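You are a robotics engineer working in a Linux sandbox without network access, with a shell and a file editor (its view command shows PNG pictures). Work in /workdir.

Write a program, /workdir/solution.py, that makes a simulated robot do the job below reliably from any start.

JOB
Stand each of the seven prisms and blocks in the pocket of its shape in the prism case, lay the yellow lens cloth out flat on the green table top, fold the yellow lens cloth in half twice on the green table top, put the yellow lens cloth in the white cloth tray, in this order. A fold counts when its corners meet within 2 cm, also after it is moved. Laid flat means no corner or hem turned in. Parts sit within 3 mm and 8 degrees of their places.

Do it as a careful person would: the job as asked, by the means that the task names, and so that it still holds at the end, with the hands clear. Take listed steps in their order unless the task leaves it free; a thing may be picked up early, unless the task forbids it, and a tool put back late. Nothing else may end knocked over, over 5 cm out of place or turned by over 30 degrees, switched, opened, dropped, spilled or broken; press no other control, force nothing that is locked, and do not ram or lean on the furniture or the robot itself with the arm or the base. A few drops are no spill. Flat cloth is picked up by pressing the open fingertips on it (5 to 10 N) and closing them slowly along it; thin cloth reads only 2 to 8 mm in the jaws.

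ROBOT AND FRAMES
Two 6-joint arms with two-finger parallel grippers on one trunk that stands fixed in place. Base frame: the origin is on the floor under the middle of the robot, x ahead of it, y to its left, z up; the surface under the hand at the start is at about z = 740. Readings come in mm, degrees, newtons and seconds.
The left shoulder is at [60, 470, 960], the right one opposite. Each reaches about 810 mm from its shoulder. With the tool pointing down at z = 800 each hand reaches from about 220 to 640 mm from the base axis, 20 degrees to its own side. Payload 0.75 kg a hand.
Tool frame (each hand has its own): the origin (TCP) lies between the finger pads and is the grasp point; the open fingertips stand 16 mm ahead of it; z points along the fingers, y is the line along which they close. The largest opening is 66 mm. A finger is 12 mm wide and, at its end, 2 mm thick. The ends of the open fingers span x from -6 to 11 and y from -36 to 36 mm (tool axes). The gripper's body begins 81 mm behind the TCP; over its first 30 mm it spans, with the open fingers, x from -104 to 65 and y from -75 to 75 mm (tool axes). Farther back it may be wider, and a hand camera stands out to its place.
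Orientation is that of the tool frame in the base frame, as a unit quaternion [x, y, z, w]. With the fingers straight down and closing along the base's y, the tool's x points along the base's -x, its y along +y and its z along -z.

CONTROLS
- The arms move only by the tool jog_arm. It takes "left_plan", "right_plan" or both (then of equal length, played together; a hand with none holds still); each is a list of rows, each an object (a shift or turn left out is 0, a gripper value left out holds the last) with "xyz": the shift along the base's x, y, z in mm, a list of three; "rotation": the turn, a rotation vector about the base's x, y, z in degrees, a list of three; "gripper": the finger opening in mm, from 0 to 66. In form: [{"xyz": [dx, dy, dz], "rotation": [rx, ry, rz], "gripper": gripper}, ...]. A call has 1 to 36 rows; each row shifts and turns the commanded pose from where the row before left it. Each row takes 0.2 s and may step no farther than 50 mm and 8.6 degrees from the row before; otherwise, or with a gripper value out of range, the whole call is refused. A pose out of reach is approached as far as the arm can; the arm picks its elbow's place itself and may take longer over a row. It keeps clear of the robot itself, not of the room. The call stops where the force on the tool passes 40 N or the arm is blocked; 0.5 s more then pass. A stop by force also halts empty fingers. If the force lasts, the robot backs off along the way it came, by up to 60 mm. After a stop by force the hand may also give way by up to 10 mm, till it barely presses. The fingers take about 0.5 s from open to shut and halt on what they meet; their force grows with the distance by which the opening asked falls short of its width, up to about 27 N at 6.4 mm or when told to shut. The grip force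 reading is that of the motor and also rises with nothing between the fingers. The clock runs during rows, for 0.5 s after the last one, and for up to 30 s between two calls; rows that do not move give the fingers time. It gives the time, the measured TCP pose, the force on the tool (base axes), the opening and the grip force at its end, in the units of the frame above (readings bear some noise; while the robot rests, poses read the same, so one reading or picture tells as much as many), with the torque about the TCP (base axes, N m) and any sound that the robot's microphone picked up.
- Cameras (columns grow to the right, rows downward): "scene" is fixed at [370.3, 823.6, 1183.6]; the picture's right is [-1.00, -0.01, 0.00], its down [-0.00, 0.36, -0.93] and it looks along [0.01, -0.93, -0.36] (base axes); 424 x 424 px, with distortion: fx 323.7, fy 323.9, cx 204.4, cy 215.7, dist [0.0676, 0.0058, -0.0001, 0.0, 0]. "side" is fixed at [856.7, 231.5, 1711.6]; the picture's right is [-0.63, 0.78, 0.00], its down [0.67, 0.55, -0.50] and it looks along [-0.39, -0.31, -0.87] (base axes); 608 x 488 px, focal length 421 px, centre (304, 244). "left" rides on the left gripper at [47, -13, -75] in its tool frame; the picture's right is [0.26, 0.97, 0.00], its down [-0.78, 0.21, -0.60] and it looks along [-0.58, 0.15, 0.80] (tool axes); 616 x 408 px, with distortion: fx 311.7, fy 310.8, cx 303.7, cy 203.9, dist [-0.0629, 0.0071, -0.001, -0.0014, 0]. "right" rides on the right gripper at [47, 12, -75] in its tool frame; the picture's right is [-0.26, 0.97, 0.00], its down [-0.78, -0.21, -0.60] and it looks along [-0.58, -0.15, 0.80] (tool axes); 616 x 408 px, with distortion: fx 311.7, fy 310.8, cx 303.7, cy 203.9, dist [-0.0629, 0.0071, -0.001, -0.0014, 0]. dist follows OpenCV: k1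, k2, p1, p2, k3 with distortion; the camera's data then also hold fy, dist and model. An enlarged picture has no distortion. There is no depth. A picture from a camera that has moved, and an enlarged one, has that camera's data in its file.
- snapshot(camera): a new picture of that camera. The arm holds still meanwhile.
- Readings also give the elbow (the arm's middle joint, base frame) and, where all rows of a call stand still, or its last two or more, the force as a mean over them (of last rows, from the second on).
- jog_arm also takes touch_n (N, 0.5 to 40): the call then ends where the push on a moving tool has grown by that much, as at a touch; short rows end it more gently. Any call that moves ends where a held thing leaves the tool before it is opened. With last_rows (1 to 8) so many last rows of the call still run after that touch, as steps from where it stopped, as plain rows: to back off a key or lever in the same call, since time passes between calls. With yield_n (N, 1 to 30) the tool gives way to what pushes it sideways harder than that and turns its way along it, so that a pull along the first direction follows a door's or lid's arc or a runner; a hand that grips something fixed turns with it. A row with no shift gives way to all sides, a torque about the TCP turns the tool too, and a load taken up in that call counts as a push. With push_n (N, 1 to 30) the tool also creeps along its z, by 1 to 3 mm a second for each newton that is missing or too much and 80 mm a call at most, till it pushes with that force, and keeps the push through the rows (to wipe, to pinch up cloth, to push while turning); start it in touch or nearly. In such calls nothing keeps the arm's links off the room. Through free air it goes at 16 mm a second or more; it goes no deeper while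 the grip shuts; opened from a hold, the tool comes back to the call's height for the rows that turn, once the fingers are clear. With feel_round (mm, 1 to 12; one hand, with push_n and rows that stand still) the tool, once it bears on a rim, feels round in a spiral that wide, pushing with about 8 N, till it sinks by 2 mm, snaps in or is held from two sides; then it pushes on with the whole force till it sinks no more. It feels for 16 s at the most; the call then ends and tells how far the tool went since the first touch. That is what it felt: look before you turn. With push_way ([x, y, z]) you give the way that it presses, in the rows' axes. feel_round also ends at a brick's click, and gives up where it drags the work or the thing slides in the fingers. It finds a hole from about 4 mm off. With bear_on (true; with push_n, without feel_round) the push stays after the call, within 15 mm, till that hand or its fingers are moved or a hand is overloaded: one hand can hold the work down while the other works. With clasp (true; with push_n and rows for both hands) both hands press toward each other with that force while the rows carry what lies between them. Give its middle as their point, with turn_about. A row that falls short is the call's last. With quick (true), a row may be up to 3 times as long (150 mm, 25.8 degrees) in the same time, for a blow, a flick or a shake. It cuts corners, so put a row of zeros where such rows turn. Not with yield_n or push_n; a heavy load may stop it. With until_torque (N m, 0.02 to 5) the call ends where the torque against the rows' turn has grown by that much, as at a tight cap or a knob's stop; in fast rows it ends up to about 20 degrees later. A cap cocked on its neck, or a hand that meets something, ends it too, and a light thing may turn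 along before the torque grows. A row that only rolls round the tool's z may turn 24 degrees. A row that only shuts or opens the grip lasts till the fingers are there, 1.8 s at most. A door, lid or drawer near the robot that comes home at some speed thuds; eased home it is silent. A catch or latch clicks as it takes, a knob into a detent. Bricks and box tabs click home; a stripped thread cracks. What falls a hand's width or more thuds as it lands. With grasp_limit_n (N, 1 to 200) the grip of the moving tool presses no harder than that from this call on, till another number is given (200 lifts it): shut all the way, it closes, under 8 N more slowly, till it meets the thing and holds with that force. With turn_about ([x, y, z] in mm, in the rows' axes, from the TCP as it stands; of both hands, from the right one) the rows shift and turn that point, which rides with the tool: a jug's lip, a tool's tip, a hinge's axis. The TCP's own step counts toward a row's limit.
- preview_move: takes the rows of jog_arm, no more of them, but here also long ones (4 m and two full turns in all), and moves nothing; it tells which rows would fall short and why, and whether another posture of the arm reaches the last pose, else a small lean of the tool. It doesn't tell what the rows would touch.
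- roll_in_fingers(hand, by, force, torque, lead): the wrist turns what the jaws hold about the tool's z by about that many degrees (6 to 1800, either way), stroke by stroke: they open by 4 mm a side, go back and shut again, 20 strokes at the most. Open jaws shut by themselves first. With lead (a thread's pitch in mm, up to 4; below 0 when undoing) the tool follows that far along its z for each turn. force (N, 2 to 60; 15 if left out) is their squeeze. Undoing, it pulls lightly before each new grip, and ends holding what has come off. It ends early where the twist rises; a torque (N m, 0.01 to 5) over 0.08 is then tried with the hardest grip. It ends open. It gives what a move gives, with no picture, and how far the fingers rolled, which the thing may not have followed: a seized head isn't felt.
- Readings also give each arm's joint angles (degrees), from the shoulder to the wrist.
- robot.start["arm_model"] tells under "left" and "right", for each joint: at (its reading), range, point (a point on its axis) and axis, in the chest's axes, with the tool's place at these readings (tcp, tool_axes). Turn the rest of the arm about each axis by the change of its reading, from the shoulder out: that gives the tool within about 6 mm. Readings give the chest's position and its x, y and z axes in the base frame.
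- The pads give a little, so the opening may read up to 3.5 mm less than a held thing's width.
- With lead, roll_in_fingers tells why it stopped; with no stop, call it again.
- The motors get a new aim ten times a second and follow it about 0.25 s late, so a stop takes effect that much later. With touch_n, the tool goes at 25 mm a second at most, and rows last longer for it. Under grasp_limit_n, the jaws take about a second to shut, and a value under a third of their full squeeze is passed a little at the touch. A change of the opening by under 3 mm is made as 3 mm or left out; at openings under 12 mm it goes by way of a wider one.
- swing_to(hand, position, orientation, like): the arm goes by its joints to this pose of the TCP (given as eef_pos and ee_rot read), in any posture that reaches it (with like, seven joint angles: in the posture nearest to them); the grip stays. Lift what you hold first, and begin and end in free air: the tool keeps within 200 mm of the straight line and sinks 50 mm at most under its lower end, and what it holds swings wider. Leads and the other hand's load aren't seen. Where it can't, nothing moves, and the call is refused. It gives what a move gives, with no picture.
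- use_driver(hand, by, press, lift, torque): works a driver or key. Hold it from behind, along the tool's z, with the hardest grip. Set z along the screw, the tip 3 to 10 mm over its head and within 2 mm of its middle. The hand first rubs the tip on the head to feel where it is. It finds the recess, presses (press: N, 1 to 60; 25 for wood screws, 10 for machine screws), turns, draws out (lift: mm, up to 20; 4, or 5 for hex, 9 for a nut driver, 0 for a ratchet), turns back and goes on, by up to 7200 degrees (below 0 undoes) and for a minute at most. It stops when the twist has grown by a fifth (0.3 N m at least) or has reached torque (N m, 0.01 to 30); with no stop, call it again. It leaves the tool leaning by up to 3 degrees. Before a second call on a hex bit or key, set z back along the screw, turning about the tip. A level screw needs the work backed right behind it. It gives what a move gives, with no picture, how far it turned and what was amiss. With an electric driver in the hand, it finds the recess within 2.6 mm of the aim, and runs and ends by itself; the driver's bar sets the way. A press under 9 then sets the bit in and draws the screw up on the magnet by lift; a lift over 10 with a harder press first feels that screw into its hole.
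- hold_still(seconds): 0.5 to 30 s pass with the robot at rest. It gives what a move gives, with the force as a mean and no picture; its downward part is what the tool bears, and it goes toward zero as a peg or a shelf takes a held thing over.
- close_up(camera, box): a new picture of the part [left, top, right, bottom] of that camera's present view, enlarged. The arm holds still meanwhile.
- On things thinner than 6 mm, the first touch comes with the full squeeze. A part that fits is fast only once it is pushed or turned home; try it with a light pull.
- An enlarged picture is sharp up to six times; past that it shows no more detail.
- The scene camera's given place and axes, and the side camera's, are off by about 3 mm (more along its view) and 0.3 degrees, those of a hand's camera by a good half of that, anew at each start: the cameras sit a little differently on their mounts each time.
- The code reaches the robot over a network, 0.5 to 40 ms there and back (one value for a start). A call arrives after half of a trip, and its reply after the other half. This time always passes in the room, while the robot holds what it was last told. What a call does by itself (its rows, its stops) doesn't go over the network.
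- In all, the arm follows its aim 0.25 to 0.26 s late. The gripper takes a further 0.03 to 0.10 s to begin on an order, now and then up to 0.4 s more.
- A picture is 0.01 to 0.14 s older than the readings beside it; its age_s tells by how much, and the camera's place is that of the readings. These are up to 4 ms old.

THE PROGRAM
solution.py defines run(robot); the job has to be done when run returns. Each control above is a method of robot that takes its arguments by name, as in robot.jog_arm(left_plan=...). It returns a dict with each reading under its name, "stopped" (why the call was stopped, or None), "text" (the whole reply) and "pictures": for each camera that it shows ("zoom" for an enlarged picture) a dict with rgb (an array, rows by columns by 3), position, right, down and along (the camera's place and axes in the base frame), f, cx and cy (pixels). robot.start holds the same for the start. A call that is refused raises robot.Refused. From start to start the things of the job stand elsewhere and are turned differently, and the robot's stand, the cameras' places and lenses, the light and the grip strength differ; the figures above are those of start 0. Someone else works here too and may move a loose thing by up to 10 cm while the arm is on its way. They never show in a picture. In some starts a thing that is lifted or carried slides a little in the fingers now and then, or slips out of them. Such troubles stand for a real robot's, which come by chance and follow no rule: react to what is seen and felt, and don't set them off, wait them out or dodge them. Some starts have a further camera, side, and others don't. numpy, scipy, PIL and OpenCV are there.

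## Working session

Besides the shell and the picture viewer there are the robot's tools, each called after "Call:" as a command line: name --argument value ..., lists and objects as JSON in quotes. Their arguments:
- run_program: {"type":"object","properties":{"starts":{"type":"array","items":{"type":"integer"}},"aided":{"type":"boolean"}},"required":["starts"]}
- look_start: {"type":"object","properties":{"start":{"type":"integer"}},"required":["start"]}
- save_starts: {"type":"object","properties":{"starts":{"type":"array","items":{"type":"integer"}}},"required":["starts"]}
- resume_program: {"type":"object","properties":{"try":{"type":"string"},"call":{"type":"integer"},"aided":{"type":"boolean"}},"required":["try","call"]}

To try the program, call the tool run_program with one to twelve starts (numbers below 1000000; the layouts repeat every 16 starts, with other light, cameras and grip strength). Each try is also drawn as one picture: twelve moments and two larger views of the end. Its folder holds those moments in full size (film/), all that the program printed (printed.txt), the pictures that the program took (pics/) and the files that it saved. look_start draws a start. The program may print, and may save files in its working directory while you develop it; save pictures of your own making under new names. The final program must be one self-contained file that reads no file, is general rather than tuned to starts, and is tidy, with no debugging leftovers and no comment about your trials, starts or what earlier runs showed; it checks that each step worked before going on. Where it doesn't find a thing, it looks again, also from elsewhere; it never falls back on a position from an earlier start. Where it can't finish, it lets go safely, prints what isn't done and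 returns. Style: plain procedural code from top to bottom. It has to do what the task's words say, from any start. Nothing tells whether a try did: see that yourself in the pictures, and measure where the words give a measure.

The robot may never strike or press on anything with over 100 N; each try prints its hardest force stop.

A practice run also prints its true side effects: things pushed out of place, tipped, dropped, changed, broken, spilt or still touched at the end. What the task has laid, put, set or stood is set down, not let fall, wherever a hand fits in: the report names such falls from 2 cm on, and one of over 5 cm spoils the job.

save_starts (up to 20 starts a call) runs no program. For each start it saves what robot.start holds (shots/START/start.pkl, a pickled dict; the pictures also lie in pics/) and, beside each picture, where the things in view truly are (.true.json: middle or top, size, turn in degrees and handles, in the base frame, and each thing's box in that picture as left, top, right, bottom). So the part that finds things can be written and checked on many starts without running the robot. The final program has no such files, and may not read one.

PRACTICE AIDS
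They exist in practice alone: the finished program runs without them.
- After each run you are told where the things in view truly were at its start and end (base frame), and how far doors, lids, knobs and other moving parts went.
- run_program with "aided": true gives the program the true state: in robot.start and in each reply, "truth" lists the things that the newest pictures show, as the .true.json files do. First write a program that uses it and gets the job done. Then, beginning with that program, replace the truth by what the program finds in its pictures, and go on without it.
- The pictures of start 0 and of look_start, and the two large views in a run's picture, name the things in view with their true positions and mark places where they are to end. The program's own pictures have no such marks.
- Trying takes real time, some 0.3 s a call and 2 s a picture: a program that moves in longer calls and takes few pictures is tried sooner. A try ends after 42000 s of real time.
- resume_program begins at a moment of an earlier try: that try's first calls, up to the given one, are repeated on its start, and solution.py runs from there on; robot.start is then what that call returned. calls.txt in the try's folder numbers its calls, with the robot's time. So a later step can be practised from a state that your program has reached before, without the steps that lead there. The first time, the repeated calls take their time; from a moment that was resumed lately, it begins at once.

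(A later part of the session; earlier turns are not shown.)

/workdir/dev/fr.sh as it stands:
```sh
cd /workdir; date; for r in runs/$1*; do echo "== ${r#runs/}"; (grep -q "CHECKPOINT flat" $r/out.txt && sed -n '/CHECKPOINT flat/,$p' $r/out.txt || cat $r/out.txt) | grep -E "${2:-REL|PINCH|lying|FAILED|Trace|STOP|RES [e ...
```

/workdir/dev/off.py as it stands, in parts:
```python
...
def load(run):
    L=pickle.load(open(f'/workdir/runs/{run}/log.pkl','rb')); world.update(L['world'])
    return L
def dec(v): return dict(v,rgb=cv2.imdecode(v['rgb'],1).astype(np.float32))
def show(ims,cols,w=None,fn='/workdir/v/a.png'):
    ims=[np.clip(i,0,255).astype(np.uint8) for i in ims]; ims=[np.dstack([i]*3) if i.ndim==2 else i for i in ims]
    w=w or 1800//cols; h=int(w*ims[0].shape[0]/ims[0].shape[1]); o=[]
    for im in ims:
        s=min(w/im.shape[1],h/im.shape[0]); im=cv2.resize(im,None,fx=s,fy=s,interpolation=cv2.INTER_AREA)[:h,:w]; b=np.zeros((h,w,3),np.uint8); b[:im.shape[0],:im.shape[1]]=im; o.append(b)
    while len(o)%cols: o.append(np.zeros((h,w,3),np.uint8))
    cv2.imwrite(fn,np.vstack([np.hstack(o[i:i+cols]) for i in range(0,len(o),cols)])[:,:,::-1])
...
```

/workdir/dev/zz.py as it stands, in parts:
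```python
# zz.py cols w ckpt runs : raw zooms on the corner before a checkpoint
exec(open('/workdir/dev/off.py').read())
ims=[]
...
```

Call:
run_program --starts '[32,33,34,35,36,37,38,39,40,41,46,47]' --aided true

```text
start 32: the program ran to its end; ended at 833 s after 467 calls; force stops 0; side effects: optics tray was pushed out of place; picture: runs/108_start32/film.png
truly, at the start (base frame, mm): prism case middle [592.0, 110.0, 749.0], turned -123.0 degrees; triangular prism middle [319.0, 67.0, 759.0], turned 80.0 degrees; half round block middle [307.0, 275.0, 761.0], turned -98.0 degrees; right angle prism middle [370.0, 285.0, 761.0], turned -80.0 degrees; oblong block middle [303.0, 195.0, 761.0], turned -10.0 degrees; round rod lens middle [398.0, 50.0, 753.0], turned 7.0 degrees; splitter cube middle [365.0, 228.0, 761.0], turned -70.0 degrees; trapezoid prism middle [421.0, 179.0, 755.0], turned -93.0 degrees; yellow lens cloth middle [595.0, -417.0, 765.0], its own corners [[605.0, -320.0, 741.0], [604.0, -425.0, 740.0], [601.0, -554.0, 741.0], [546.0, -415.0, 761.0]], 20% lying open; green table top top [635.0, 150.0, 740.0], turned -90.0 degrees; white cloth tray inside top [376.0, -453.0, 743.0], turned -86.0 degrees; black pad middle [335.0, 200.0, 743.0], turned -90.0 degrees; white cloth tray middle [376.0, -453.0, 752.0], turned -86.0 degrees
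truly, at the end (base frame, mm): prism case middle [596.0, 115.0, 749.0], turned -122.0 degrees; triangular prism middle [319.0, 67.0, 759.0], turned 80.0 degrees; half round block middle [307.0, 275.0, 761.0], turned -98.0 degrees; right angle prism middle [370.0, 285.0, 761.0], turned -80.0 degrees; oblong block middle [303.0, 195.0, 761.0], turned -10.0 degrees; round rod lens middle [398.0, 50.0, 753.0], turned 7.0 degrees; splitter cube middle [365.0, 228.0, 761.0], turned -70.0 degrees; trapezoid prism middle [421.0, 179.0, 755.0], turned -93.0 degrees; yellow lens cloth middle [386.0, -121.0, 745.0], its own corners [[324.0, -44.0, 741.0], [346.0, -39.0, 741.0], [315.0, -52.0, 741.0], [304.0, -91.0, 751.0]], 27% lying open; green table top top [635.0, 150.0, 740.0], turned -90.0 degrees; white cloth tray inside top [380.0, -604.0, 743.0], turned -87.0 degrees; black pad middle [335.0, 200.0, 743.0], turned -90.0 degrees
EXC s']['clock']>LIMIT and world.get('phase')=='spread': raise RuntimeError('time')
                                                                          ^^^^^^^^^^^^^^^^^^^^^^^^^^
RuntimeError: time

start 33: the program ran to its end; ended at 690 s after 383 calls; force stops 0; side effects: optics tray was pushed out of place; picture: runs/108_start33/film.png
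truly, at the start (base frame, mm): prism case middle [589.0, 359.0, 749.0], turned -54.0 degrees; triangular prism middle [312.0, 317.0, 761.0], turned -65.0 degrees; half round block middle [307.0, 475.0, 761.0], turned -98.0 degrees; right angle prism middle [387.0, 527.0, 761.0], turned 12.0 degrees; oblong block middle [303.0, 395.0, 761.0], turned -10.0 degrees; round rod lens middle [398.0, 250.0, 755.0], turned 97.0 degrees; splitter cube middle [365.0, 428.0, 761.0], turned -70.0 degrees; trapezoid prism middle [383.0, 337.0, 761.0], turned 130.0 degrees; yellow lens cloth middle [562.0, -253.0, 755.0], its own corners [[566.0, -176.0, 741.0], [595.0, -231.0, 742.0], [619.0, -382.0, 741.0], [512.0, -257.0, 745.0]], 23% lying open; green table top top [635.0, 350.0, 740.0], turned -90.0 degrees; white cloth tray inside top [383.0, -244.0, 743.0], turned -106.0 degrees; white cloth tray middle [383.0, -244.0, 752.0], turned -106.0 degrees; black pad middle [335.0, 400.0, 743.0], turned -90.0 degrees
truly, at the end (base frame, mm): prism case middle [589.0, 359.0, 749.0], turned -54.0 degrees; triangular prism middle [312.0, 317.0, 761.0], turned -65.0 degrees; half round block middle [307.0, 475.0, 761.0], turned -98.0 degrees; right angle prism middle [387.0, 527.0, 761.0], turned 12.0 degrees; oblong block middle [303.0, 395.0, 761.0], turned -10.0 degrees; round rod lens middle [398.0, 250.0, 755.0], turned 97.0 degrees; splitter cube middle [365.0, 428.0, 761.0], turned -70.0 degrees; trapezoid prism middle [383.0, 337.0, 761.0], turned 130.0 degrees; yellow lens cloth middle [340.0, -415.0, 749.0], its own corners [[426.0, -357.0, 745.0], [397.0, -344.0, 754.0], [395.0, -343.0, 754.0], [424.0, -360.0, 762.0]], 27% lying open; green table top top [635.0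, 350.0, 740.0], turned -90.0 degrees; white cloth tray inside top [361.0, -432.0, 743.0], turned -108.0 degrees; black pad middle [335.0, 400.0, 743.0], turned -90.0 degrees; white cloth tray middle [361.0, -432.0, 752.0], turned -108.0 degrees

start 34: the program ran to its end; ended at 802 s after 450 calls; force stops 0; side effects: optics tray was pushed out of place; picture: runs/108_start34/film.png
truly, at the start (base frame, mm): prism case middle [595.0, 148.0, 749.0], turned 59.0 degrees; triangular prism middle [310.0, 96.0, 761.0], turned 166.0 degrees; half round block middle [312.0, 303.0, 761.0], turned 87.0 degrees; right angle prism middle [392.0, 304.0, 761.0], turned 145.0 degrees; oblong block middle [308.0, 196.0, 761.0], turned -10.0 degrees; round rod lens middle [400.0, 104.0, 761.0], turned -106.0 degrees; splitter cube middle [359.0, 234.0, 761.0], turned 96.0 degrees; trapezoid prism middle [388.0, 161.0, 761.0], turned 113.0 degrees; yellow lens cloth middle [555.0, -416.0, 763.0], its own corners [[520.0, -325.0, 741.0], [560.0, -422.0, 740.0], [642.0, -512.0, 741.0], [488.0, -449.0, 762.0]], 21% lying open; green table top top [635.0, 150.0, 740.0], turned -90.0 degrees; white cloth tray inside top [369.0, -392.0, 743.0], turned -79.0 degrees; white cloth tray middle [369.0, -392.0, 752.0], turned -79.0 degrees; black pad middle [340.0, 201.0, 743.0], turned -90.0 degrees
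truly, at the end (base frame, mm): prism case middle [595.0, 148.0, 749.0], turned 59.0 degrees; triangular prism middle [310.0, 96.0, 761.0], turned 166.0 degrees; half round block middle [312.0, 303.0, 761.0], turned 87.0 degrees; right angle prism middle [392.0, 304.0, 761.0], turned 145.0 degrees; oblong block middle [308.0, 196.0, 761.0], turned -10.0 degrees; round rod lens middle [400.0, 104.0, 761.0], turned -106.0 degrees; splitter cube middle [359.0, 234.0, 761.0], turned 96.0 degrees; trapezoid prism middle [388.0, 161.0, 761.0], turned 113.0 degrees; yellow lens cloth middle [384.0, -159.0, 742.0], its own corners [[256.0, -7.0, 741.0], [241.0, -280.0, 750.0], [515.0, -309.0, 741.0], [507.0, -57.0, 746.0]], 94% lying open; green table top top [635.0, 150.0, 740.0], turned -90.0 degrees; white cloth tray inside top [384.0, -576.0, 743.0], turned -79.0 degrees; black pad middle [340.0, 201.0, 743.0], turned -90.0 degrees; white cloth tray middle [384.0, -576.0, 752.0], turned -79.0 degrees
EXC s']['clock']>LIMIT and world.get('phase')=='spread': raise RuntimeError('time')
                                                                          ^^^^^^^^^^^^^^^^^^^^^^^^^^
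RuntimeError: time

start 35: the program ran to its end; ended at 829 s after 458 calls; force stops 0; side effects: optics tray was pushed out of place; picture: runs/108_start35/film.png
truly, at the start (base frame, mm): prism case middle [593.0, 361.0, 749.0], turned 171.0 degrees; triangular prism middle [308.0, 332.0, 761.0], turned -164.0 degrees; half round block middle [307.0, 475.0, 761.0], turned -98.0 degrees; right angle prism middle [384.0, 513.0, 761.0], turned -52.0 degrees; oblong block middle [303.0, 395.0, 761.0], turned -10.0 degrees; round rod lens middle [385.0, 339.0, 761.0], turned 2.0 degrees; splitter cube middle [365.0, 428.0, 761.0], turned -70.0 degrees; trapezoid prism middle [410.0, 398.0, 757.0], turned -96.0 degrees; yellow lens cloth middle [576.0, -271.0, 758.0], its own corners [[520.0, -188.0, 741.0], [578.0, -225.0, 741.0], [642.0, -384.0, 741.0], [526.0, -318.0, 741.0]], 24% lying open; green table top top [635.0, 350.0, 740.0], turned -90.0 degrees; white cloth tray inside top [384.0, -163.0, 743.0], turned -104.0 degrees; white cloth tray middle [384.0, -163.0, 752.0], turned -104.0 degrees; black pad middle [335.0, 400.0, 743.0], turned -90.0 degrees
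truly, at the end (base frame, mm): prism case middle [593.0, 361.0, 749.0], turned 171.0 degrees; triangular prism middle [308.0, 332.0, 761.0], turned -164.0 degrees; half round block middle [307.0, 475.0, 761.0], turned -98.0 degrees; right angle prism middle [384.0, 513.0, 761.0], turned -52.0 degrees; oblong block middle [303.0, 395.0, 761.0], turned -10.0 degrees; round rod lens middle [385.0, 339.0, 761.0], turned 2.0 degrees; splitter cube middle [365.0, 428.0, 761.0], turned -70.0 degrees; trapezoid prism middle [410.0, 398.0, 757.0], turned -96.0 degrees; yellow lens cloth middle [390.0, -109.0, 751.0], its own corners [[354.0, -10.0, 745.0], [339.0, -207.0, 741.0], [275.0, -112.0, 741.0], [313.0, -31.0, 745.0]], 35% lying open; green table top top [635.0, 350.0, 740.0], turned -90.0 degrees; white cloth tray inside top [366.0, -425.0, 743.0], turned -104.0 degrees
EXC s']['clock']>LIMIT and world.get('phase')=='spread': raise RuntimeError('time')
                                                                          ^^^^^^^^^^^^^^^^^^^^^^^^^^
RuntimeError: time

start 36: the program ran to its end; ended at 823 s after 452 calls; force stops 0; side effects: optics tray was pushed out of place; picture: runs/108_start36/film.png
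truly, at the start (base frame, mm): prism case middle [584.0, 200.0, 749.0], turned -50.0 degrees; triangular prism middle [313.0, 132.0, 761.0], turned -165.0 degrees; half round block middle [294.0, 276.0, 761.0], turned -88.0 degrees; right angle prism middle [357.0, 328.0, 761.0], turned -38.0 degrees; oblong block middle [303.0, 211.0, 761.0], turned -8.0 degrees; round rod lens middle [381.0, 122.0, 761.0], turned -80.0 degrees; splitter cube middle [359.0, 240.0, 761.0], turned -60.0 degrees; trapezoid prism middle [370.0, 178.0, 761.0], turned -92.0 degrees; yellow lens cloth middle [596.0, -466.0, 757.0], its own corners [[605.0, -364.0, 743.0], [602.0, -464.0, 741.0], [629.0, -601.0, 741.0], [539.0, -517.0, 753.0]], 22% lying open; green table top top [635.0, 150.0, 740.0], turned -90.0 degrees; white cloth tray inside top [385.0, -420.0, 743.0], turned -83.0 degrees; black pad middle [334.0, 207.0, 743.0], turned -80.0 degrees; white cloth tray middle [385.0, -420.0, 752.0], turned -83.0 degrees
truly, at the end (base frame, mm): prism case middle [584.0, 200.0, 749.0], turned -50.0 degrees; triangular prism middle [313.0, 132.0, 761.0], turned -165.0 degrees; half round block middle [294.0, 276.0, 761.0], turned -88.0 degrees; right angle prism middle [357.0, 328.0, 761.0], turned -38.0 degrees; oblong block middle [303.0, 211.0, 761.0], turned -8.0 degrees; round rod lens middle [381.0, 122.0, 761.0], turned -80.0 degrees; splitter cube middle [359.0, 240.0, 761.0], turned -60.0 degrees; trapezoid prism middle [370.0, 178.0, 761.0], turned -92.0 degrees; yellow lens cloth middle [371.0, -132.0, 745.0], its own corners [[298.0, -233.0, 741.0], [550.0, -138.0, 751.0], [354.0, 65.0, 741.0], [318.0, -161.0, 741.0]], 67% lying open; green table top top [635.0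, 150.0, 740.0], turned -90.0 degrees; white cloth tray inside top [392.0, -534.0, 743.0], turned -84.0 degrees; black pad middle [334.0, 207.0, 743.0], turned -80.0 degrees; white cloth tray middle [392.0, -534.0, 752.0], turned -84.0 degrees
EXC s']['clock']>LIMIT and world.get('phase')=='spread': raise RuntimeError('time')
                                                                          ^^^^^^^^^^^^^^^^^^^^^^^^^^
RuntimeError: time

start 37: the program ran to its end; ended at 822 s after 430 calls; force stops 0; side effects: optics tray was pushed out of place; picture: runs/108_start37/film.png
truly, at the start (base frame, mm): prism case middle [575.0, 342.0, 749.0], turned 96.0 degrees; triangular prism middle [302.0, 299.0, 761.0], turned -60.0 degrees; half round block middle [307.0, 475.0, 761.0], turned -98.0 degrees; right angle prism middle [348.0, 543.0, 758.0], turned 105.0 degrees; oblong block middle [300.0, 366.0, 761.0], turned -161.0 degrees; round rod lens middle [375.0, 251.0, 753.0], turned -180.0 degrees; splitter cube middle [413.0, 430.0, 758.0], turned -81.0 degrees; trapezoid prism middle [366.0, 344.0, 761.0], turned -5.0 degrees; yellow lens cloth middle [595.0, -212.0, 760.0], its own corners [[570.0, -127.0, 741.0], [598.0, -208.0, 740.0], [661.0, -331.0, 741.0], [571.0, -242.0, 765.0]], 19% lying open; green table top top [635.0, 350.0, 740.0], turned -90.0 degrees; white cloth tray inside top [394.0, -195.0, 743.0], turned -98.0 degrees; black pad middle [335.0, 400.0, 743.0], turned -90.0 degrees; white cloth tray middle [394.0, -195.0, 752.0], turned -98.0 degrees
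truly, at the end (base frame, mm): prism case middle [575.0, 342.0, 749.0], turned 96.0 degrees; triangular prism middle [302.0, 299.0, 761.0], turned -60.0 degrees; half round block middle [307.0, 475.0, 761.0], turned -98.0 degrees; right angle prism middle [348.0, 543.0, 758.0], turned 105.0 degrees; oblong block middle [300.0, 366.0, 761.0], turned -161.0 degrees; round rod lens middle [375.0, 251.0, 753.0], turned -180.0 degrees; splitter cube middle [413.0, 430.0, 758.0], turned -81.0 degrees; trapezoid prism middle [366.0, 344.0, 761.0], turned -5.0 degrees; yellow lens cloth middle [437.0, -24.0, 741.0], its own corners [[299.0, 126.0, 745.0], [579.0, 118.0, 741.0], [578.0, -170.0, 745.0], [290.0, -164.0, 742.0]], 99% lying open; green table top top [635.0, 350.0, 740.0], turned -90.0 degrees; white cloth tray inside top [382.0, -438.0, 743.0], turned -99.0 degrees; white cloth tray middle [382.0, -438.0, 752.0], turned -99.0 degrees; black pad middle [335.0, 400.0, 743.0], turned -90.0 degrees
EXC s']['clock']>LIMIT and world.get('phase')=='spread': raise RuntimeError('time')
                                                                          ^^^^^^^^^^^^^^^^^^^^^^^^^^
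RuntimeError: time

start 38: the program ran to its end; ended at 807 s after 419 calls; force stops 0; side effects: optics tray was pushed out of place; picture: runs/108_start38/film.png
truly, at the start (base frame, mm): prism case middle [563.0, 422.0, 749.0], turned 102.0 degrees; triangular prism middle [301.0, 303.0, 761.0], turned -25.0 degrees; half round block middle [306.0, 475.0, 761.0], turned -98.0 degrees; right angle prism middle [384.0, 506.0, 761.0], turned -7.0 degrees; oblong block middle [303.0, 395.0, 761.0], turned -10.0 degrees; round rod lens middle [394.0, 251.0, 755.0], turned 120.0 degrees; splitter cube middle [365.0, 428.0, 761.0], turned -70.0 degrees; trapezoid prism middle [387.0, 361.0, 761.0], turned -44.0 degrees; yellow lens cloth middle [612.0, -292.0, 757.0], its own corners [[560.0, -193.0, 741.0], [637.0, -259.0, 741.0], [694.0, -429.0, 741.0], [574.0, -267.0, 763.0]], 22% lying open; green table top top [635.0, 350.0, 740.0], turned -90.0 degrees; white cloth tray inside top [380.0, -208.0, 743.0], turned -76.0 degrees; white cloth tray middle [380.0, -208.0, 752.0], turned -76.0 degrees; black pad middle [335.0, 400.0, 743.0], turned -90.0 degrees
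truly, at the end (base frame, mm): prism case middle [563.0, 422.0, 749.0], turned 102.0 degrees; triangular prism middle [301.0, 303.0, 761.0], turned -25.0 degrees; half round block middle [306.0, 475.0, 761.0], turned -98.0 degrees; right angle prism middle [384.0, 506.0, 761.0], turned -7.0 degrees; oblong block middle [303.0, 395.0, 761.0], turned -10.0 degrees; round rod lens middle [394.0, 251.0, 755.0], turned 120.0 degrees; splitter cube middle [365.0, 428.0, 761.0], turned -70.0 degrees; trapezoid prism middle [387.0, 361.0, 761.0], turned -44.0 degrees; yellow lens cloth middle [422.0, 4.0, 742.0], its own corners [[285.0, 122.0, 741.0], [277.0, -134.0, 744.0], [571.0, -139.0, 743.0], [548.0, 133.0, 741.0]], 95% lying open; green table top top [635.0, 350.0, 740.0], turned -90.0 degrees; white cloth tray inside top [406.0, -426.0, 743.0], turned -73.0 degrees; black pad middle [335.0, 400.0, 743.0], turned -90.0 degrees; white cloth tray middle [406.0, -426.0, 752.0], turned -73.0 degrees
EXC s']['clock']>LIMIT and world.get('phase')=='spread': raise RuntimeError('time')
                                                                          ^^^^^^^^^^^^^^^^^^^^^^^^^^
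RuntimeError: time

start 39: the program ran to its end; ended at 817 s after 450 calls; force stops 0; side effects: optics tray was pushed out of place; picture: runs/108_start39/film.png
truly, at the start (base frame, mm): prism case middle [563.0, 272.0, 749.0], turned 98.0 degrees; triangular prism middle [318.0, 314.0, 761.0], turned -59.0 degrees; half round block middle [296.0, 469.0, 761.0], turned -92.0 degrees; right angle prism middle [358.0, 486.0, 761.0], turned -74.0 degrees; oblong block middle [300.0, 374.0, 761.0], turned -44.0 degrees; round rod lens middle [384.0, 281.0, 761.0], turned 101.0 degrees; splitter cube middle [359.0, 429.0, 761.0], turned -64.0 degrees; trapezoid prism middle [365.0, 367.0, 761.0], turned -96.0 degrees; yellow lens cloth middle [584.0, -218.0, 763.0], its own corners [[542.0, -127.0, 741.0], [592.0, -215.0, 740.0], [653.0, -335.0, 741.0], [535.0, -246.0, 741.0]], 20% lying open; green table top top [635.0, 350.0, 740.0], turned -90.0 degrees; white cloth tray inside top [376.0, -202.0, 743.0], turned -100.0 degrees; black pad middle [332.0, 398.0, 743.0], turned -84.0 degrees; white cloth tray middle [376.0, -202.0, 752.0], turned -100.0 degrees
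truly, at the end (base frame, mm): prism case middle [563.0, 272.0, 749.0], turned 98.0 degrees; triangular prism middle [318.0, 314.0, 761.0], turned -59.0 degrees; half round block middle [296.0, 469.0, 761.0], turned -92.0 degrees; right angle prism middle [358.0, 486.0, 761.0], turned -74.0 degrees; oblong block middle [300.0, 374.0, 761.0], turned -44.0 degrees; round rod lens middle [384.0, 281.0, 761.0], turned 101.0 degrees; splitter cube middle [359.0, 429.0, 761.0], turned -64.0 degrees; trapezoid prism middle [365.0, 367.0, 761.0], turned -96.0 degrees; yellow lens cloth middle [445.0, -59.0, 746.0], its own corners [[562.0, 47.0, 741.0], [569.0, -190.0, 741.0], [285.0, -169.0, 741.0], [350.0, 73.0, 741.0]], 72% lying open; green table top top [635.0, 350.0, 740.0], turned -90.0 degrees; white cloth tray inside top [358.0, -503.0, 743.0], turned -100.0 degrees; white cloth tray middle [358.0, -503.0, 752.0], turned -100.0 degrees; black pad middle [332.0, 398.0, 743.0], turned -84.0 degrees
EXC s']['clock']>LIMIT and world.get('phase')=='spread': raise RuntimeError('time')
                                                                          ^^^^^^^^^^^^^^^^^^^^^^^^^^
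RuntimeError: time

start 40: the program ran to its end; ended at 803 s after 428 calls; force stops 0; side effects: optics tray was pushed out of place; picture: runs/108_start40/film.png
truly, at the start (base frame, mm): prism case middle [551.0, 357.0, 749.0], turned 96.0 degrees; triangular prism middle [317.0, 320.0, 761.0], turned -65.0 degrees; half round block middle [310.0, 477.0, 761.0], turned -98.0 degrees; right angle prism middle [403.0, 532.0, 760.0], turned 130.0 degrees; oblong block middle [307.0, 398.0, 761.0], turned -10.0 degrees; round rod lens middle [372.0, 311.0, 761.0], turned -90.0 degrees; splitter cube middle [373.0, 450.0, 761.0], turned 51.0 degrees; trapezoid prism middle [385.0, 394.0, 761.0], turned -141.0 degrees; yellow lens cloth middle [597.0, -279.0, 757.0], its own corners [[603.0, -200.0, 741.0], [621.0, -272.0, 741.0], [589.0, -413.0, 742.0], [564.0, -297.0, 766.0]], 19% lying open; green table top top [635.0, 350.0, 740.0], turned -90.0 degrees; white cloth tray inside top [393.0, -221.0, 743.0], turned -102.0 degrees; black pad middle [339.0, 403.0, 743.0], turned -90.0 degrees; white cloth tray middle [393.0, -221.0, 752.0], turned -102.0 degrees
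truly, at the end (base frame, mm): prism case middle [551.0, 357.0, 749.0], turned 96.0 degrees; triangular prism middle [317.0, 320.0, 761.0], turned -65.0 degrees; half round block middle [310.0, 477.0, 761.0], turned -98.0 degrees; right angle prism middle [403.0, 532.0, 760.0], turned 130.0 degrees; oblong block middle [307.0, 398.0, 761.0], turned -10.0 degrees; round rod lens middle [372.0, 311.0, 761.0], turned -90.0 degrees; splitter cube middle [373.0, 450.0, 761.0], turned 51.0 degrees; trapezoid prism middle [385.0, 394.0, 761.0], turned -141.0 degrees; yellow lens cloth middle [412.0, -2.0, 742.0], its own corners [[279.0, 143.0, 758.0], [274.0, -123.0, 744.0], [548.0, -152.0, 742.0], [554.0, 125.0, 741.0]], 95% lying open; green table top top [635.0, 350.0, 740.0], turned -90.0 degrees; white cloth tray inside top [375.0, -423.0, 743.0], turned -103.0 degrees; black pad middle [339.0, 403.0, 743.0], turned -90.0 degrees; white cloth tray middle [375.0, -423.0, 752.0], turned -103.0 degrees
EXC s']['clock']>LIMIT and world.get('phase')=='spread': raise RuntimeError('time')
                                                                          ^^^^^^^^^^^^^^^^^^^^^^^^^^
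RuntimeError: time

start 41: the program ran to its end; ended at 843 s after 456 calls; force stops 0; side effects: optics tray was pushed out of place; picture: runs/108_start41/film.png
truly, at the start (base frame, mm): prism case middle [569.0, 392.0, 749.0], turned -59.0 degrees; triangular prism middle [315.0, 281.0, 761.0], turned 114.0 degrees; half round block middle [309.0, 476.0, 761.0], turned -99.0 degrees; right angle prism middle [373.0, 485.0, 761.0], turned -81.0 degrees; oblong block middle [304.0, 396.0, 761.0], turned -11.0 degrees; round rod lens middle [386.0, 278.0, 761.0], turned 14.0 degrees; splitter cube middle [367.0, 428.0, 761.0], turned -71.0 degrees; trapezoid prism middle [366.0, 366.0, 761.0], turned -103.0 degrees; yellow lens cloth middle [656.0, -263.0, 757.0], its own corners [[602.0, -205.0, 741.0], [672.0, -231.0, 741.0], [726.0, -388.0, 741.0], [670.0, -214.0, 746.0]], 20% lying open; green table top top [635.0, 350.0, 740.0], turned -90.0 degrees; white cloth tray inside top [387.0, -147.0, 743.0], turned -72.0 degrees; white cloth tray middle [387.0, -147.0, 752.0], turned -72.0 degrees; black pad middle [337.0, 400.0, 743.0], turned -91.0 degrees
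truly, at the end (base frame, mm): prism case middle [569.0, 392.0, 749.0], turned -59.0 degrees; triangular prism middle [315.0, 281.0, 761.0], turned 114.0 degrees; half round block middle [309.0, 476.0, 761.0], turned -99.0 degrees; right angle prism middle [373.0, 485.0, 761.0], turned -81.0 degrees; oblong block middle [304.0, 396.0, 761.0], turned -11.0 degrees; round rod lens middle [386.0, 278.0, 761.0], turned 14.0 degrees; splitter cube middle [367.0, 428.0, 761.0], turned -71.0 degrees; trapezoid prism middle [366.0, 366.0, 761.0], turned -103.0 degrees; yellow lens cloth middle [367.0, -91.0, 750.0], its own corners [[243.0, -101.0, 741.0], [348.0, 14.0, 751.0], [333.0, 39.0, 743.0], [347.0, -114.0, 740.0]], 36% lying open; green table top top [635.0, 350.0, 740.0], turned -90.0 degrees; white cloth tray inside top [440.0, -436.0, 743.0], turned -65.0 degrees
EXC s']['clock']>LIMIT and world.get('phase')=='spread': raise RuntimeError('time')
                                                                          ^^^^^^^^^^^^^^^^^^^^^^^^^^
RuntimeError: time

start 46: the program ran to its end; ended at 817 s after 435 calls; force stops 0; side effects: optics tray was pushed out of place; picture: runs/108_start46/film.png
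truly, at the start (base frame, mm): prism case middle [533.0, 256.0, 749.0], turned -65.0 degrees; triangular prism middle [250.0, 103.0, 749.0], turned 161.0 degrees; half round block middle [281.0, 357.0, 761.0], turned -74.0 degrees; right angle prism middle [346.0, 351.0, 761.0], turned -27.0 degrees; oblong block middle [253.0, 245.0, 761.0], turned -10.0 degrees; round rod lens middle [319.0, 104.0, 755.0], turned -153.0 degrees; splitter cube middle [361.0, 260.0, 758.0], turned -177.0 degrees; trapezoid prism middle [332.0, 203.0, 761.0], turned 172.0 degrees; yellow lens cloth middle [538.0, -396.0, 760.0], its own corners [[531.0, -311.0, 741.0], [566.0, -400.0, 744.0], [564.0, -526.0, 741.0], [509.0, -399.0, 760.0]], 19% lying open; green table top top [585.0, 200.0, 740.0], turned -90.0 degrees; white cloth tray inside top [339.0, -387.0, 743.0], turned -101.0 degrees; black pad middle [285.0, 250.0, 743.0], turned -90.0 degrees; white cloth tray middle [339.0, -387.0, 752.0], turned -101.0 degrees
truly, at the end (base frame, mm): prism case middle [533.0, 256.0, 749.0], turned -65.0 degrees; triangular prism middle [250.0, 103.0, 749.0], turned 161.0 degrees; half round block middle [281.0, 357.0, 761.0], turned -74.0 degrees; right angle prism middle [346.0, 351.0, 761.0], turned -27.0 degrees; oblong block middle [253.0, 245.0, 761.0], turned -10.0 degrees; round rod lens middle [319.0, 104.0, 755.0], turned -153.0 degrees; splitter cube middle [361.0, 260.0, 758.0], turned -177.0 degrees; trapezoid prism middle [332.0, 203.0, 761.0], turned 172.0 degrees; yellow lens cloth middle [324.0, -93.0, 747.0], its own corners [[259.0, -111.0, 741.0], [291.0, 15.0, 744.0], [272.0, 21.0, 750.0], [228.0, -161.0, 748.0]], 34% lying open; green table top top [585.0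, 200.0, 740.0], turned -90.0 degrees; white cloth tray inside top [348.0, -533.0, 743.0], turned -102.0 degrees; black pad middle [285.0, 250.0, 743.0], turned -90.0 degrees
EXC s']['clock']>LIMIT and world.get('phase')=='spread': raise RuntimeError('time')
                                                                          ^^^^^^^^^^^^^^^^^^^^^^^^^^
RuntimeError: time

start 47: the program ran to its end; ended at 803 s after 439 calls; force stops 0; side effects: optics tray was pushed out of place; picture: runs/108_start47/film.png
truly, at the start (base frame, mm): prism case middle [567.0, 135.0, 749.0], turned 54.0 degrees; triangular prism middle [310.0, 92.0, 761.0], turned -5.0 degrees; half round block middle [298.0, 269.0, 761.0], turned -97.0 degrees; right angle prism middle [362.0, 280.0, 761.0], turned -79.0 degrees; oblong block middle [292.0, 347.0, 751.0], turned -97.0 degrees; round rod lens middle [388.0, 43.0, 753.0], turned 1.0 degrees; splitter cube middle [412.0, 233.0, 752.0], turned 103.0 degrees; trapezoid prism middle [358.0, 161.0, 761.0], turned -101.0 degrees; yellow lens cloth middle [588.0, -404.0, 755.0], its own corners [[531.0, -339.0, 741.0], [600.0, -397.0, 741.0], [668.0, -513.0, 741.0], [558.0, -409.0, 772.0]], 20% lying open; green table top top [635.0, 150.0, 740.0], turned -90.0 degrees; white cloth tray inside top [393.0, -432.0, 743.0], turned -97.0 degrees; black pad middle [328.0, 195.0, 743.0], turned -89.0 degrees; white cloth tray middle [393.0, -432.0, 752.0], turned -97.0 degrees
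truly, at the end (base frame, mm): prism case middle [569.0, 138.0, 749.0], turned 54.0 degrees; triangular prism middle [310.0, 92.0, 761.0], turned -5.0 degrees; half round block middle [298.0, 269.0, 761.0], turned -97.0 degrees; right angle prism middle [362.0, 280.0, 761.0], turned -79.0 degrees; oblong block middle [292.0, 347.0, 751.0], turned -97.0 degrees; round rod lens middle [441.0, 44.0, 753.0], turned -179.0 degrees; splitter cube middle [412.0, 233.0, 752.0], turned 103.0 degrees; trapezoid prism middle [358.0, 161.0, 761.0], turned -101.0 degrees; yellow lens cloth middle [403.0, -36.0, 751.0], its own corners [[416.0, 89.0, 748.0], [472.0, -11.0, 743.0], [281.0, -17.0, 744.0], [301.0, -14.0, 741.0]], 36% lying open; green table top top [635.0, 150.0, 740.0], turned -90.0 degrees; white cloth tray inside top [387.0, -610.0, 743.0], turned -97.0 degrees; black pad middle [328.0, 195.0, 743.0], turned -89.0 degrees; white cloth tray middle [387.0, -610.0, 752.0], turned -97.0 degrees
EXC s']['clock']>LIMIT and world.get('phase')=='spread': raise RuntimeError('time')
                                                                          ^^^^^^^^^^^^^^^^^^^^^^^^^^
RuntimeError: time
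```

```bash
cd /workdir; for r in runs/108_*; do echo == $r; grep -a "RES fold\|OUT\|PINCH . ridge\|CHECKPOINT flat" $r/out.txt | sed "s/off 0 //; s/ang 180 r [0-9]* k. d[0-9]* z-\?[0-9]* //; s/touch.*//; s/  */ /g; s/'//g; s/^\[\([0-9]*\) [0-9]*s\]/\1/; s/ridge 0 lean//; s/PINCH/P/; s/CHECKPOINT//" | tr '\n' ';' | sed 's/OUT\(.\) \([a-z]*\) \([A-Za-z ]*\);/ OUT\1 \2\n/g' | cut -c1-330; echo; done
```

```text
== runs/108_start32
168  flat0 168;189 P l  30 open 1.80 ;189 P r  0 open 1.80 ;208 RES fold1 max 306 [1/0: +13 +23 +0, 3/2: -17 -17 +0];208  OUT1 table
236 P l  30 open 2.10 ;236 P r  40 open 1.80 ;255 RES fold2 max 174 [2/1: +68 +33 -6, 3/0: +15 -35 +8];255  OUT2 table
380  flat1 380;401 P l  30 open 1.80 ;401 P r  0 open 3.00 ;420 RES fold1 max 303 [1/0: -3 -15 +0, 3/2: +3 +22 +3];420  OUT1 table
448 P l  30 open 2.70 ;448 P r  40 open 3.00 ;467 RES fold2 max 68 [1/0: +22 +5 +0, 2/0: -9 -8 +0, 2/1: -31 -13 +0, 3/0: -20 -47 +10, 3/1: -42 -52 +10, 3/2: -11 -39 +10];467  OUT2 edge

== runs/108_start33
120  flat0 120;131 P l  15 open 2.00 ;131 P r  15 open 1.70 ;150 RES fold1 max 302 [1/0: +4 -10 +0, 3/2: +0 +13 +0];150  OUT1 edge
171 P l  40 open 2.00 ;171 P r  30 open 2.00 ;190 RES fold2 max 12 [1/0: -5 -7 +4, 2/0: -9 -5 +6, 2/1: -4 +2 +2, 3/0: +2 -3 +7, 3/1: +7 +4 +3, 3/2: +11 +2 +1];190  OUT2 edge
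281  flat1 281;292 P l  15 open 1.70 ;292 P r  15 open 2.00 ;311 RES fold1 max 300 [1/0: +7 -8 -4, 3/2: -30 +12 +5];311  OUT1 table
332 P l  30 open 2.60 ;332 P r  40 open 2.00 ;351 RES fold2 max 32 [1/0: -14 -25 +6, 2/0: -17 -26 +8, 2/1: -3 -1 +2, 3/0: +0 +0 +12, 3/1: +14 +25 +6, 3/2: +17 +26 +4];351  OUT2 table
383 OUT3 None;

== runs/108_start34
134  flat0 134;155 P l  30 open 0.00 ;155 P r  0 open 1.80 ;164 P l  30 open 2.00 ;183 RES fold1 max 298 [2/1: -17 -15 -3, 3/0: -17 -13 +5];183  OUT1 table
204 P l  30 open 2.60 ;204 P r  40 open 3.70 ;223 RES fold2 max 40 [1/0: +3 -14 +8, 2/0: +0 +11 +9, 2/1: -3 +25 +1, 3/0: +25 +18 +0, 3/1: +22 +32 -8, 3/2: +25 +7 -9];223  OUT2 edge
326  flat1 326;337 P l  30 open 1.80 ;337 P r  0 open 1.80 ;356 RES fold1 max 295 [2/1: +0 +4 +1, 3/0: -2 +5 +0];356  OUT1 edge
376 P l  30 open 1.80 ;376 P r  40 open 2.20 ;395 RES fold2 max 97 [1/0: -13 -64 +13, 2/0: +24 +23 +3, 3/0: +33 +20 -2, 3/2: +9 -3 -5];395  OUT2 table

== runs/108_start35
128  flat0 128;139 P l  15 open 3.80 ;139 P r  15 open 2.00 ;158 RES fold1 max 297 [2/1: -22 +6 +1, 3/0: -5 +7 +0];158  OUT1 edge
179 P l  30 open 2.60 ;179 P r  40 open 2.00 ;198 RES fold2 max 33 [1/0: +14 -27 +0, 2/0: +25 +4 +0, 2/1: +11 +31 +0, 3/0: +0 -2 +1, 3/1: -14 +25 +1, 3/2: -25 -6 +1];198  OUT2 table
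369  flat1 369;381 P l  15 open 2.00 ;381 P r  15 open 0.00 ;390 P r  15 open 0.00 ;399 P r  15 open 2.10 ;418 RES fold1 max 290 [1/0: +18 +13 -1, 3/2: +28 -8 +4];418  OUT1 table
439 P l  30 open 2.10 ;439 P r  40 open 2.10 ;458 RES fold2 max 198 [3/0: -41 -21 +0];458  OUT2 table

== runs/108_start36
214  flat0 214;225 P l  15 open 1.60 ;225 P r  15 open 1.60 ;244 RES fold1 max 292 [1/0: -1 +3 +1, 3/2: +0 -1 -3];244  OUT1 edge
265 P l  30 open 1.90 ;265 P r  40 open 1.60 ;284 RES fold2 max 134 [2/1: +14 +8 +0, 3/0: +53 +3 -1];284  OUT2 table
381  flat1 381;392 P l  15 open 1.90 ;392 P r  15 open 1.90 ;411 RES fold1 max 314 [2/1: +9 +22 +0, 3/0: -35 +23 +7];411  OUT1 edge

== runs/108_start37
158  flat0 158;169 P l  15 open 0.00 ;169 P r  15 open 1.70 ;177 P l  15 open 1.90 ;196 RES fold1 max 311 [1/0: +16 -13 -3, 3/2: -25 +15 +4];196  OUT1 table
216 P l  30 open 2.10 ;216 P r  40 open 2.10 ;235 RES fold2 max 196 [2/1: -58 +54 +0, 3/0: -2 +1 +7];235  OUT2 table

== runs/108_start38

== runs/108_start39
184  flat0 184;194 P l  15 open 0.00 ;194 P r  15 open 0.00 ;204 P l  15 open 1.70 ;204 P r  15 open 1.70 ;223 RES fold1 max 315 [1/0: -3 -25 +12, 3/2: -26 +18 -3];223  OUT1 edge
236 RES fold2 max 314 [1/0: -26 +1 +12, 3/2: +18 +26 -3];236  OUT2 table
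313  flat1 313;324 P l  15 open 2.00 ;324 P r  15 open 1.70 ;343 RES fold1 max 302 [1/0: +13 +15 -2, 3/2: -19 -12 +10];343  OUT1 table
363 P l  30 open 2.20 ;363 P r  40 open 2.00 ;382 RES fold2 max 173 [2/1: +50 +16 -6, 3/0: +19 -10 -2];382  OUT2 edge

== runs/108_start40
264  flat0 264;274 P l  15 open 1.80 ;274 P r  0 open 1.80 ;293 RES fold1 max 296 [1/0: +4 +3 -1, 3/2: -1 -7 +0];293  OUT1 edge
313 P l  30 open 1.80 ;313 P r  40 open 2.20 ;332 RES fold2 max 104 [2/1: +0 +9 -7, 3/0: +18 +3 +2];332  OUT2 edge

== runs/108_start41
151  flat0 151;162 P l  15 open 1.60 ;162 P r  15 open 2.20 ;181 RES fold1 max 290 [2/1: -5 +18 +7];181  OUT1 table
203 P l  30 open 1.60 ;203 P r  40 open 1.60 ;222 RES fold2 max 188 [3/2: -11 +3 +6];222  OUT2 table
385  flat1 385;396 P l  15 open 1.60 ;396 P r  15 open 1.60 ;415 RES fold1 max 296 [1/0: -6 +18 +3, 3/2: -5 -2 +0];415  OUT1 edge
437 P l  30 open 1.90 ;437 P r  40 open 1.60 ;456 RES fold2 max 166 [2/1: -15 +25 -8];456  OUT2 edge

== runs/108_start46
215  flat0 215;226 P l  15 open 2.00 ;226 P r  15 open 1.20 ;234 P r  15 open 2.20 ;253 RES fold1 max 294 [1/0: -14 -9 +0, 3/2: -76 +1 +7];253  OUT1 table
275 P l  30 open 1.60 ;275 P r  -30 open 1.60 ;294 RES fold2 max 130 [1/0: +11 -77 -9, 2/1: -10 -53 +1, 3/0: -22 -16 -2, 3/1: -33 +61 +7];294  OUT2 edge
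367  flat1 367;378 P l  15 open 1.80 ;378 P r  15 open 1.80 ;397 RES fold1 max 305 [1/0: -19 -13 +1, 3/2: -1 +18 -5];397  OUT1 table
416 P l  30 open 1.80 ;416 P r  40 open 1.60 ;435 RES fold2 max 187 [2/1: -19 +6 +6, 3/0: -31 -50 +7];435  OUT2 edge

== runs/108_start47
186  flat0 186;197 P l  30 open 1.90 ;197 P r  0 open 1.90 ;216 RES fold1 max 292 [2/1: -1 +4 -3, 3/0: +3 -3 +0];216  OUT1 edge
244 P l  30 open 1.90 ;244 P r  40 open 1.90 ;263 RES fold2 max 174 [1/0: +11 -33 +0, 3/0: -29 -64 +9, 3/1: -40 -31 +9];263  OUT2 table
353  flat1 353;373 P l  30 open 0.00 ;373 P r  0 open 1.90 ;381 P l  30 open 0.00 ;390 P l  30 open 1.50 ;399 RES fold1 max 285 [1/0: +5 +6 +34, 3/2: +23 +14 +10];399  OUT1 edge
```

```bash
cd /workdir; python3 dev/fm.py 6 280 108_start33:120:195:s:pinched,stage,"let go" 108_start37:158:240:s:pinched,stage,"let go" 108_start40:300:335:s:pinched,stage,"let go" 108_start39:184:225:s:pinched,stage,"let go" 108_start41:151:185:s:pinched,stage,"let go"
```

```text
(no output)
```

View /workdir/v/a.png

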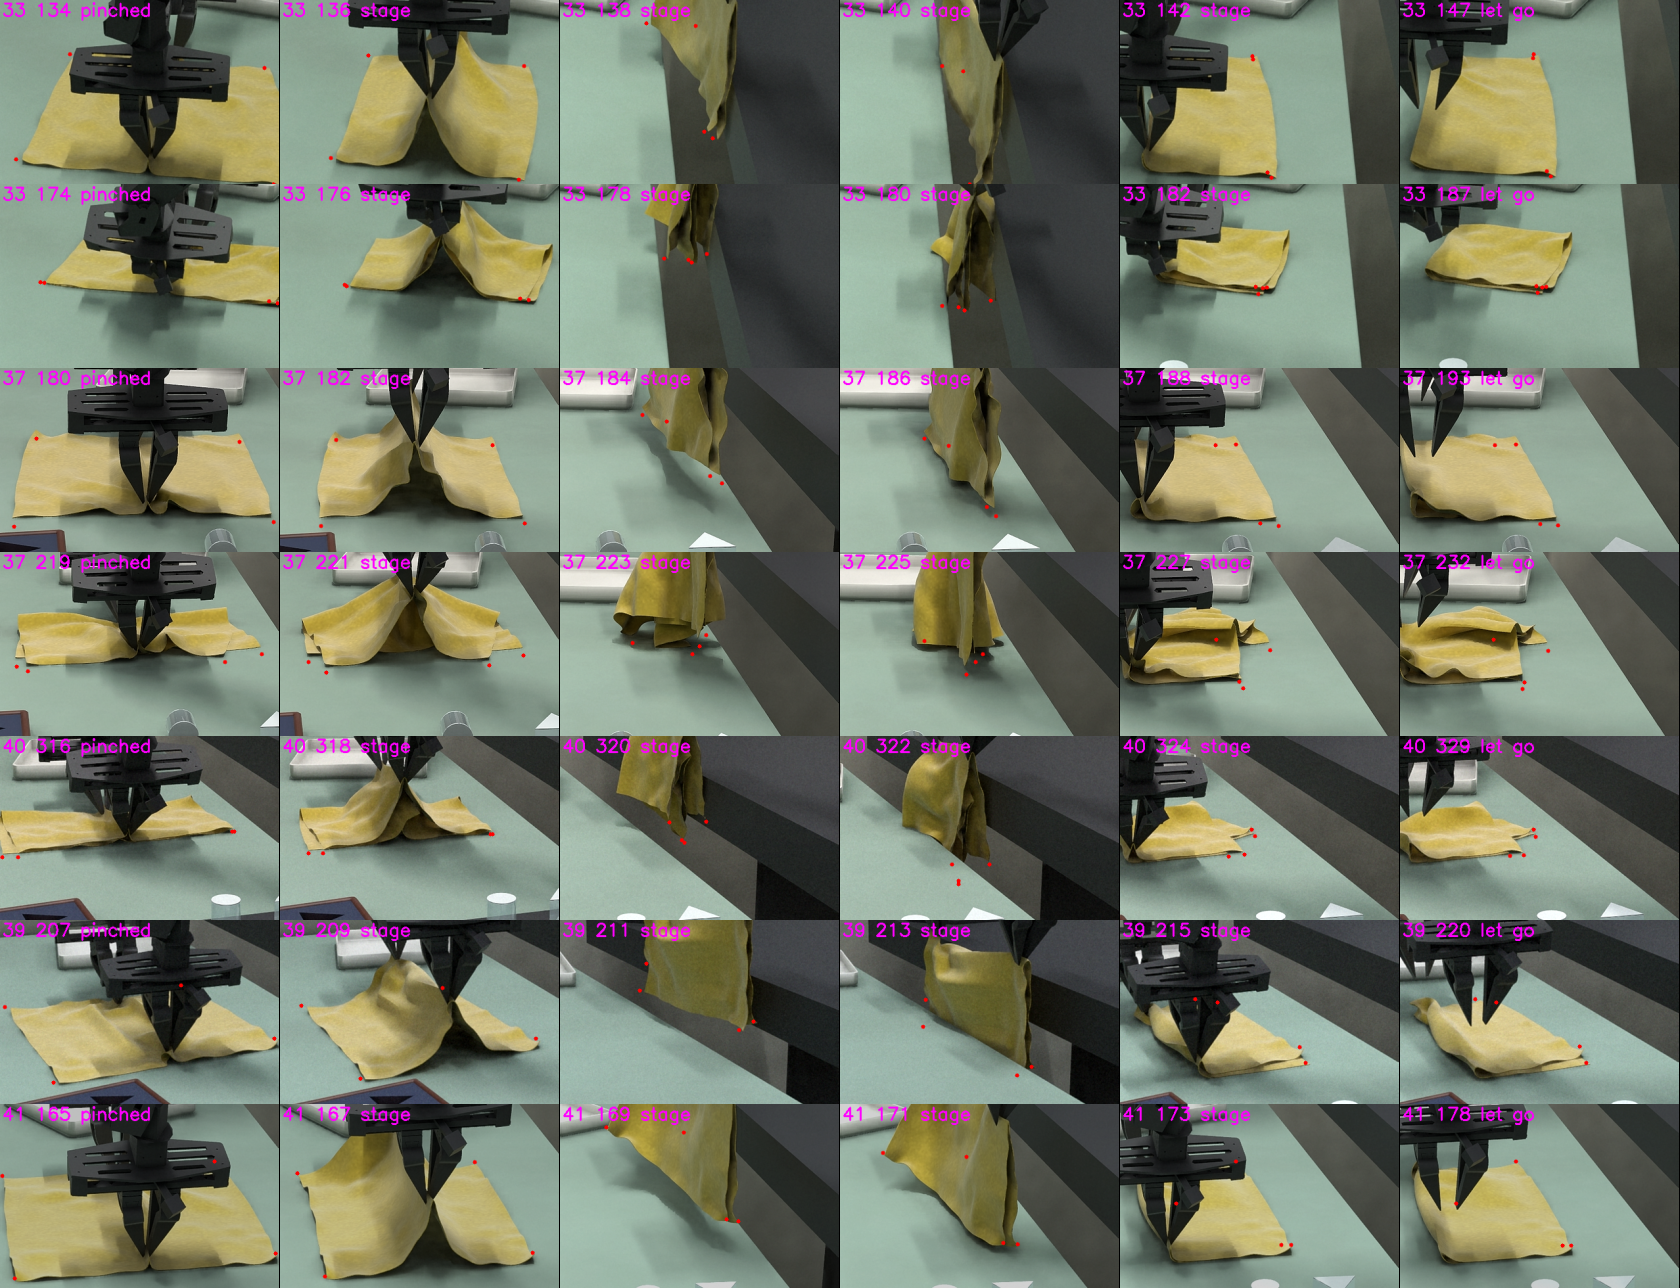

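```bash
cd /workdir; python3 dev/fm.py 4 410 $(for r in runs/108_*; do echo $(basename $r):0:999:l:peek; done)
```

```text
(no output)
```

View /workdir/v/a.png

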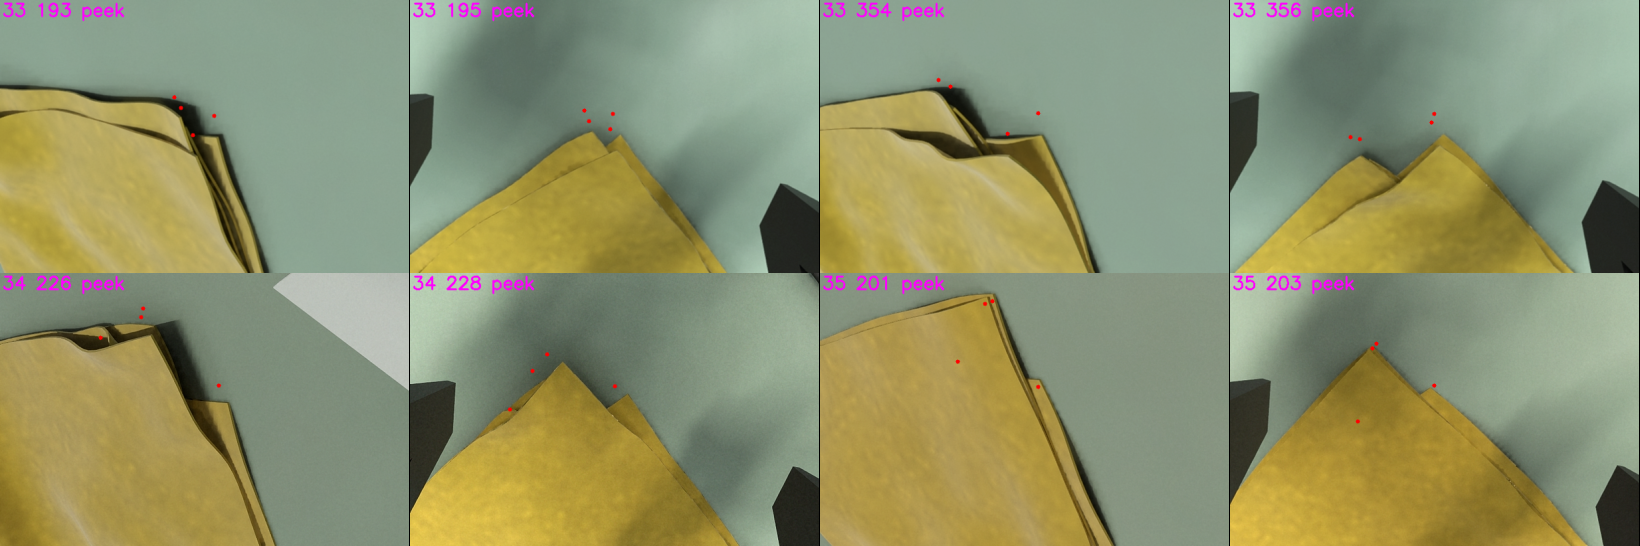

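```bash
cd /workdir; cat > /tmp/fl.py <<'E'
exec(open('/workdir/dev/off.py').read())
ims=[]
for s in (32,33,34,36,39,46):
    L=load('108_start%d'%s); n=L['ckpt']['flat1'][0]
    for v in [v for v in L['views'] if v['n']>n and v['tag']=='hover'][:2]:
        im=dec(v)['rgb']; im=np.ascontiguousarray((im*190/np.percentile(im,85)).clip(0,255).astype(np.uint8)); cv2.putText(im,str(s),(3,24),0,.9,(255,0,255),2); ims.append(im)
show(ims,4,410)
E
python3 /tmp/fl.py
```

```text
(no output)
```

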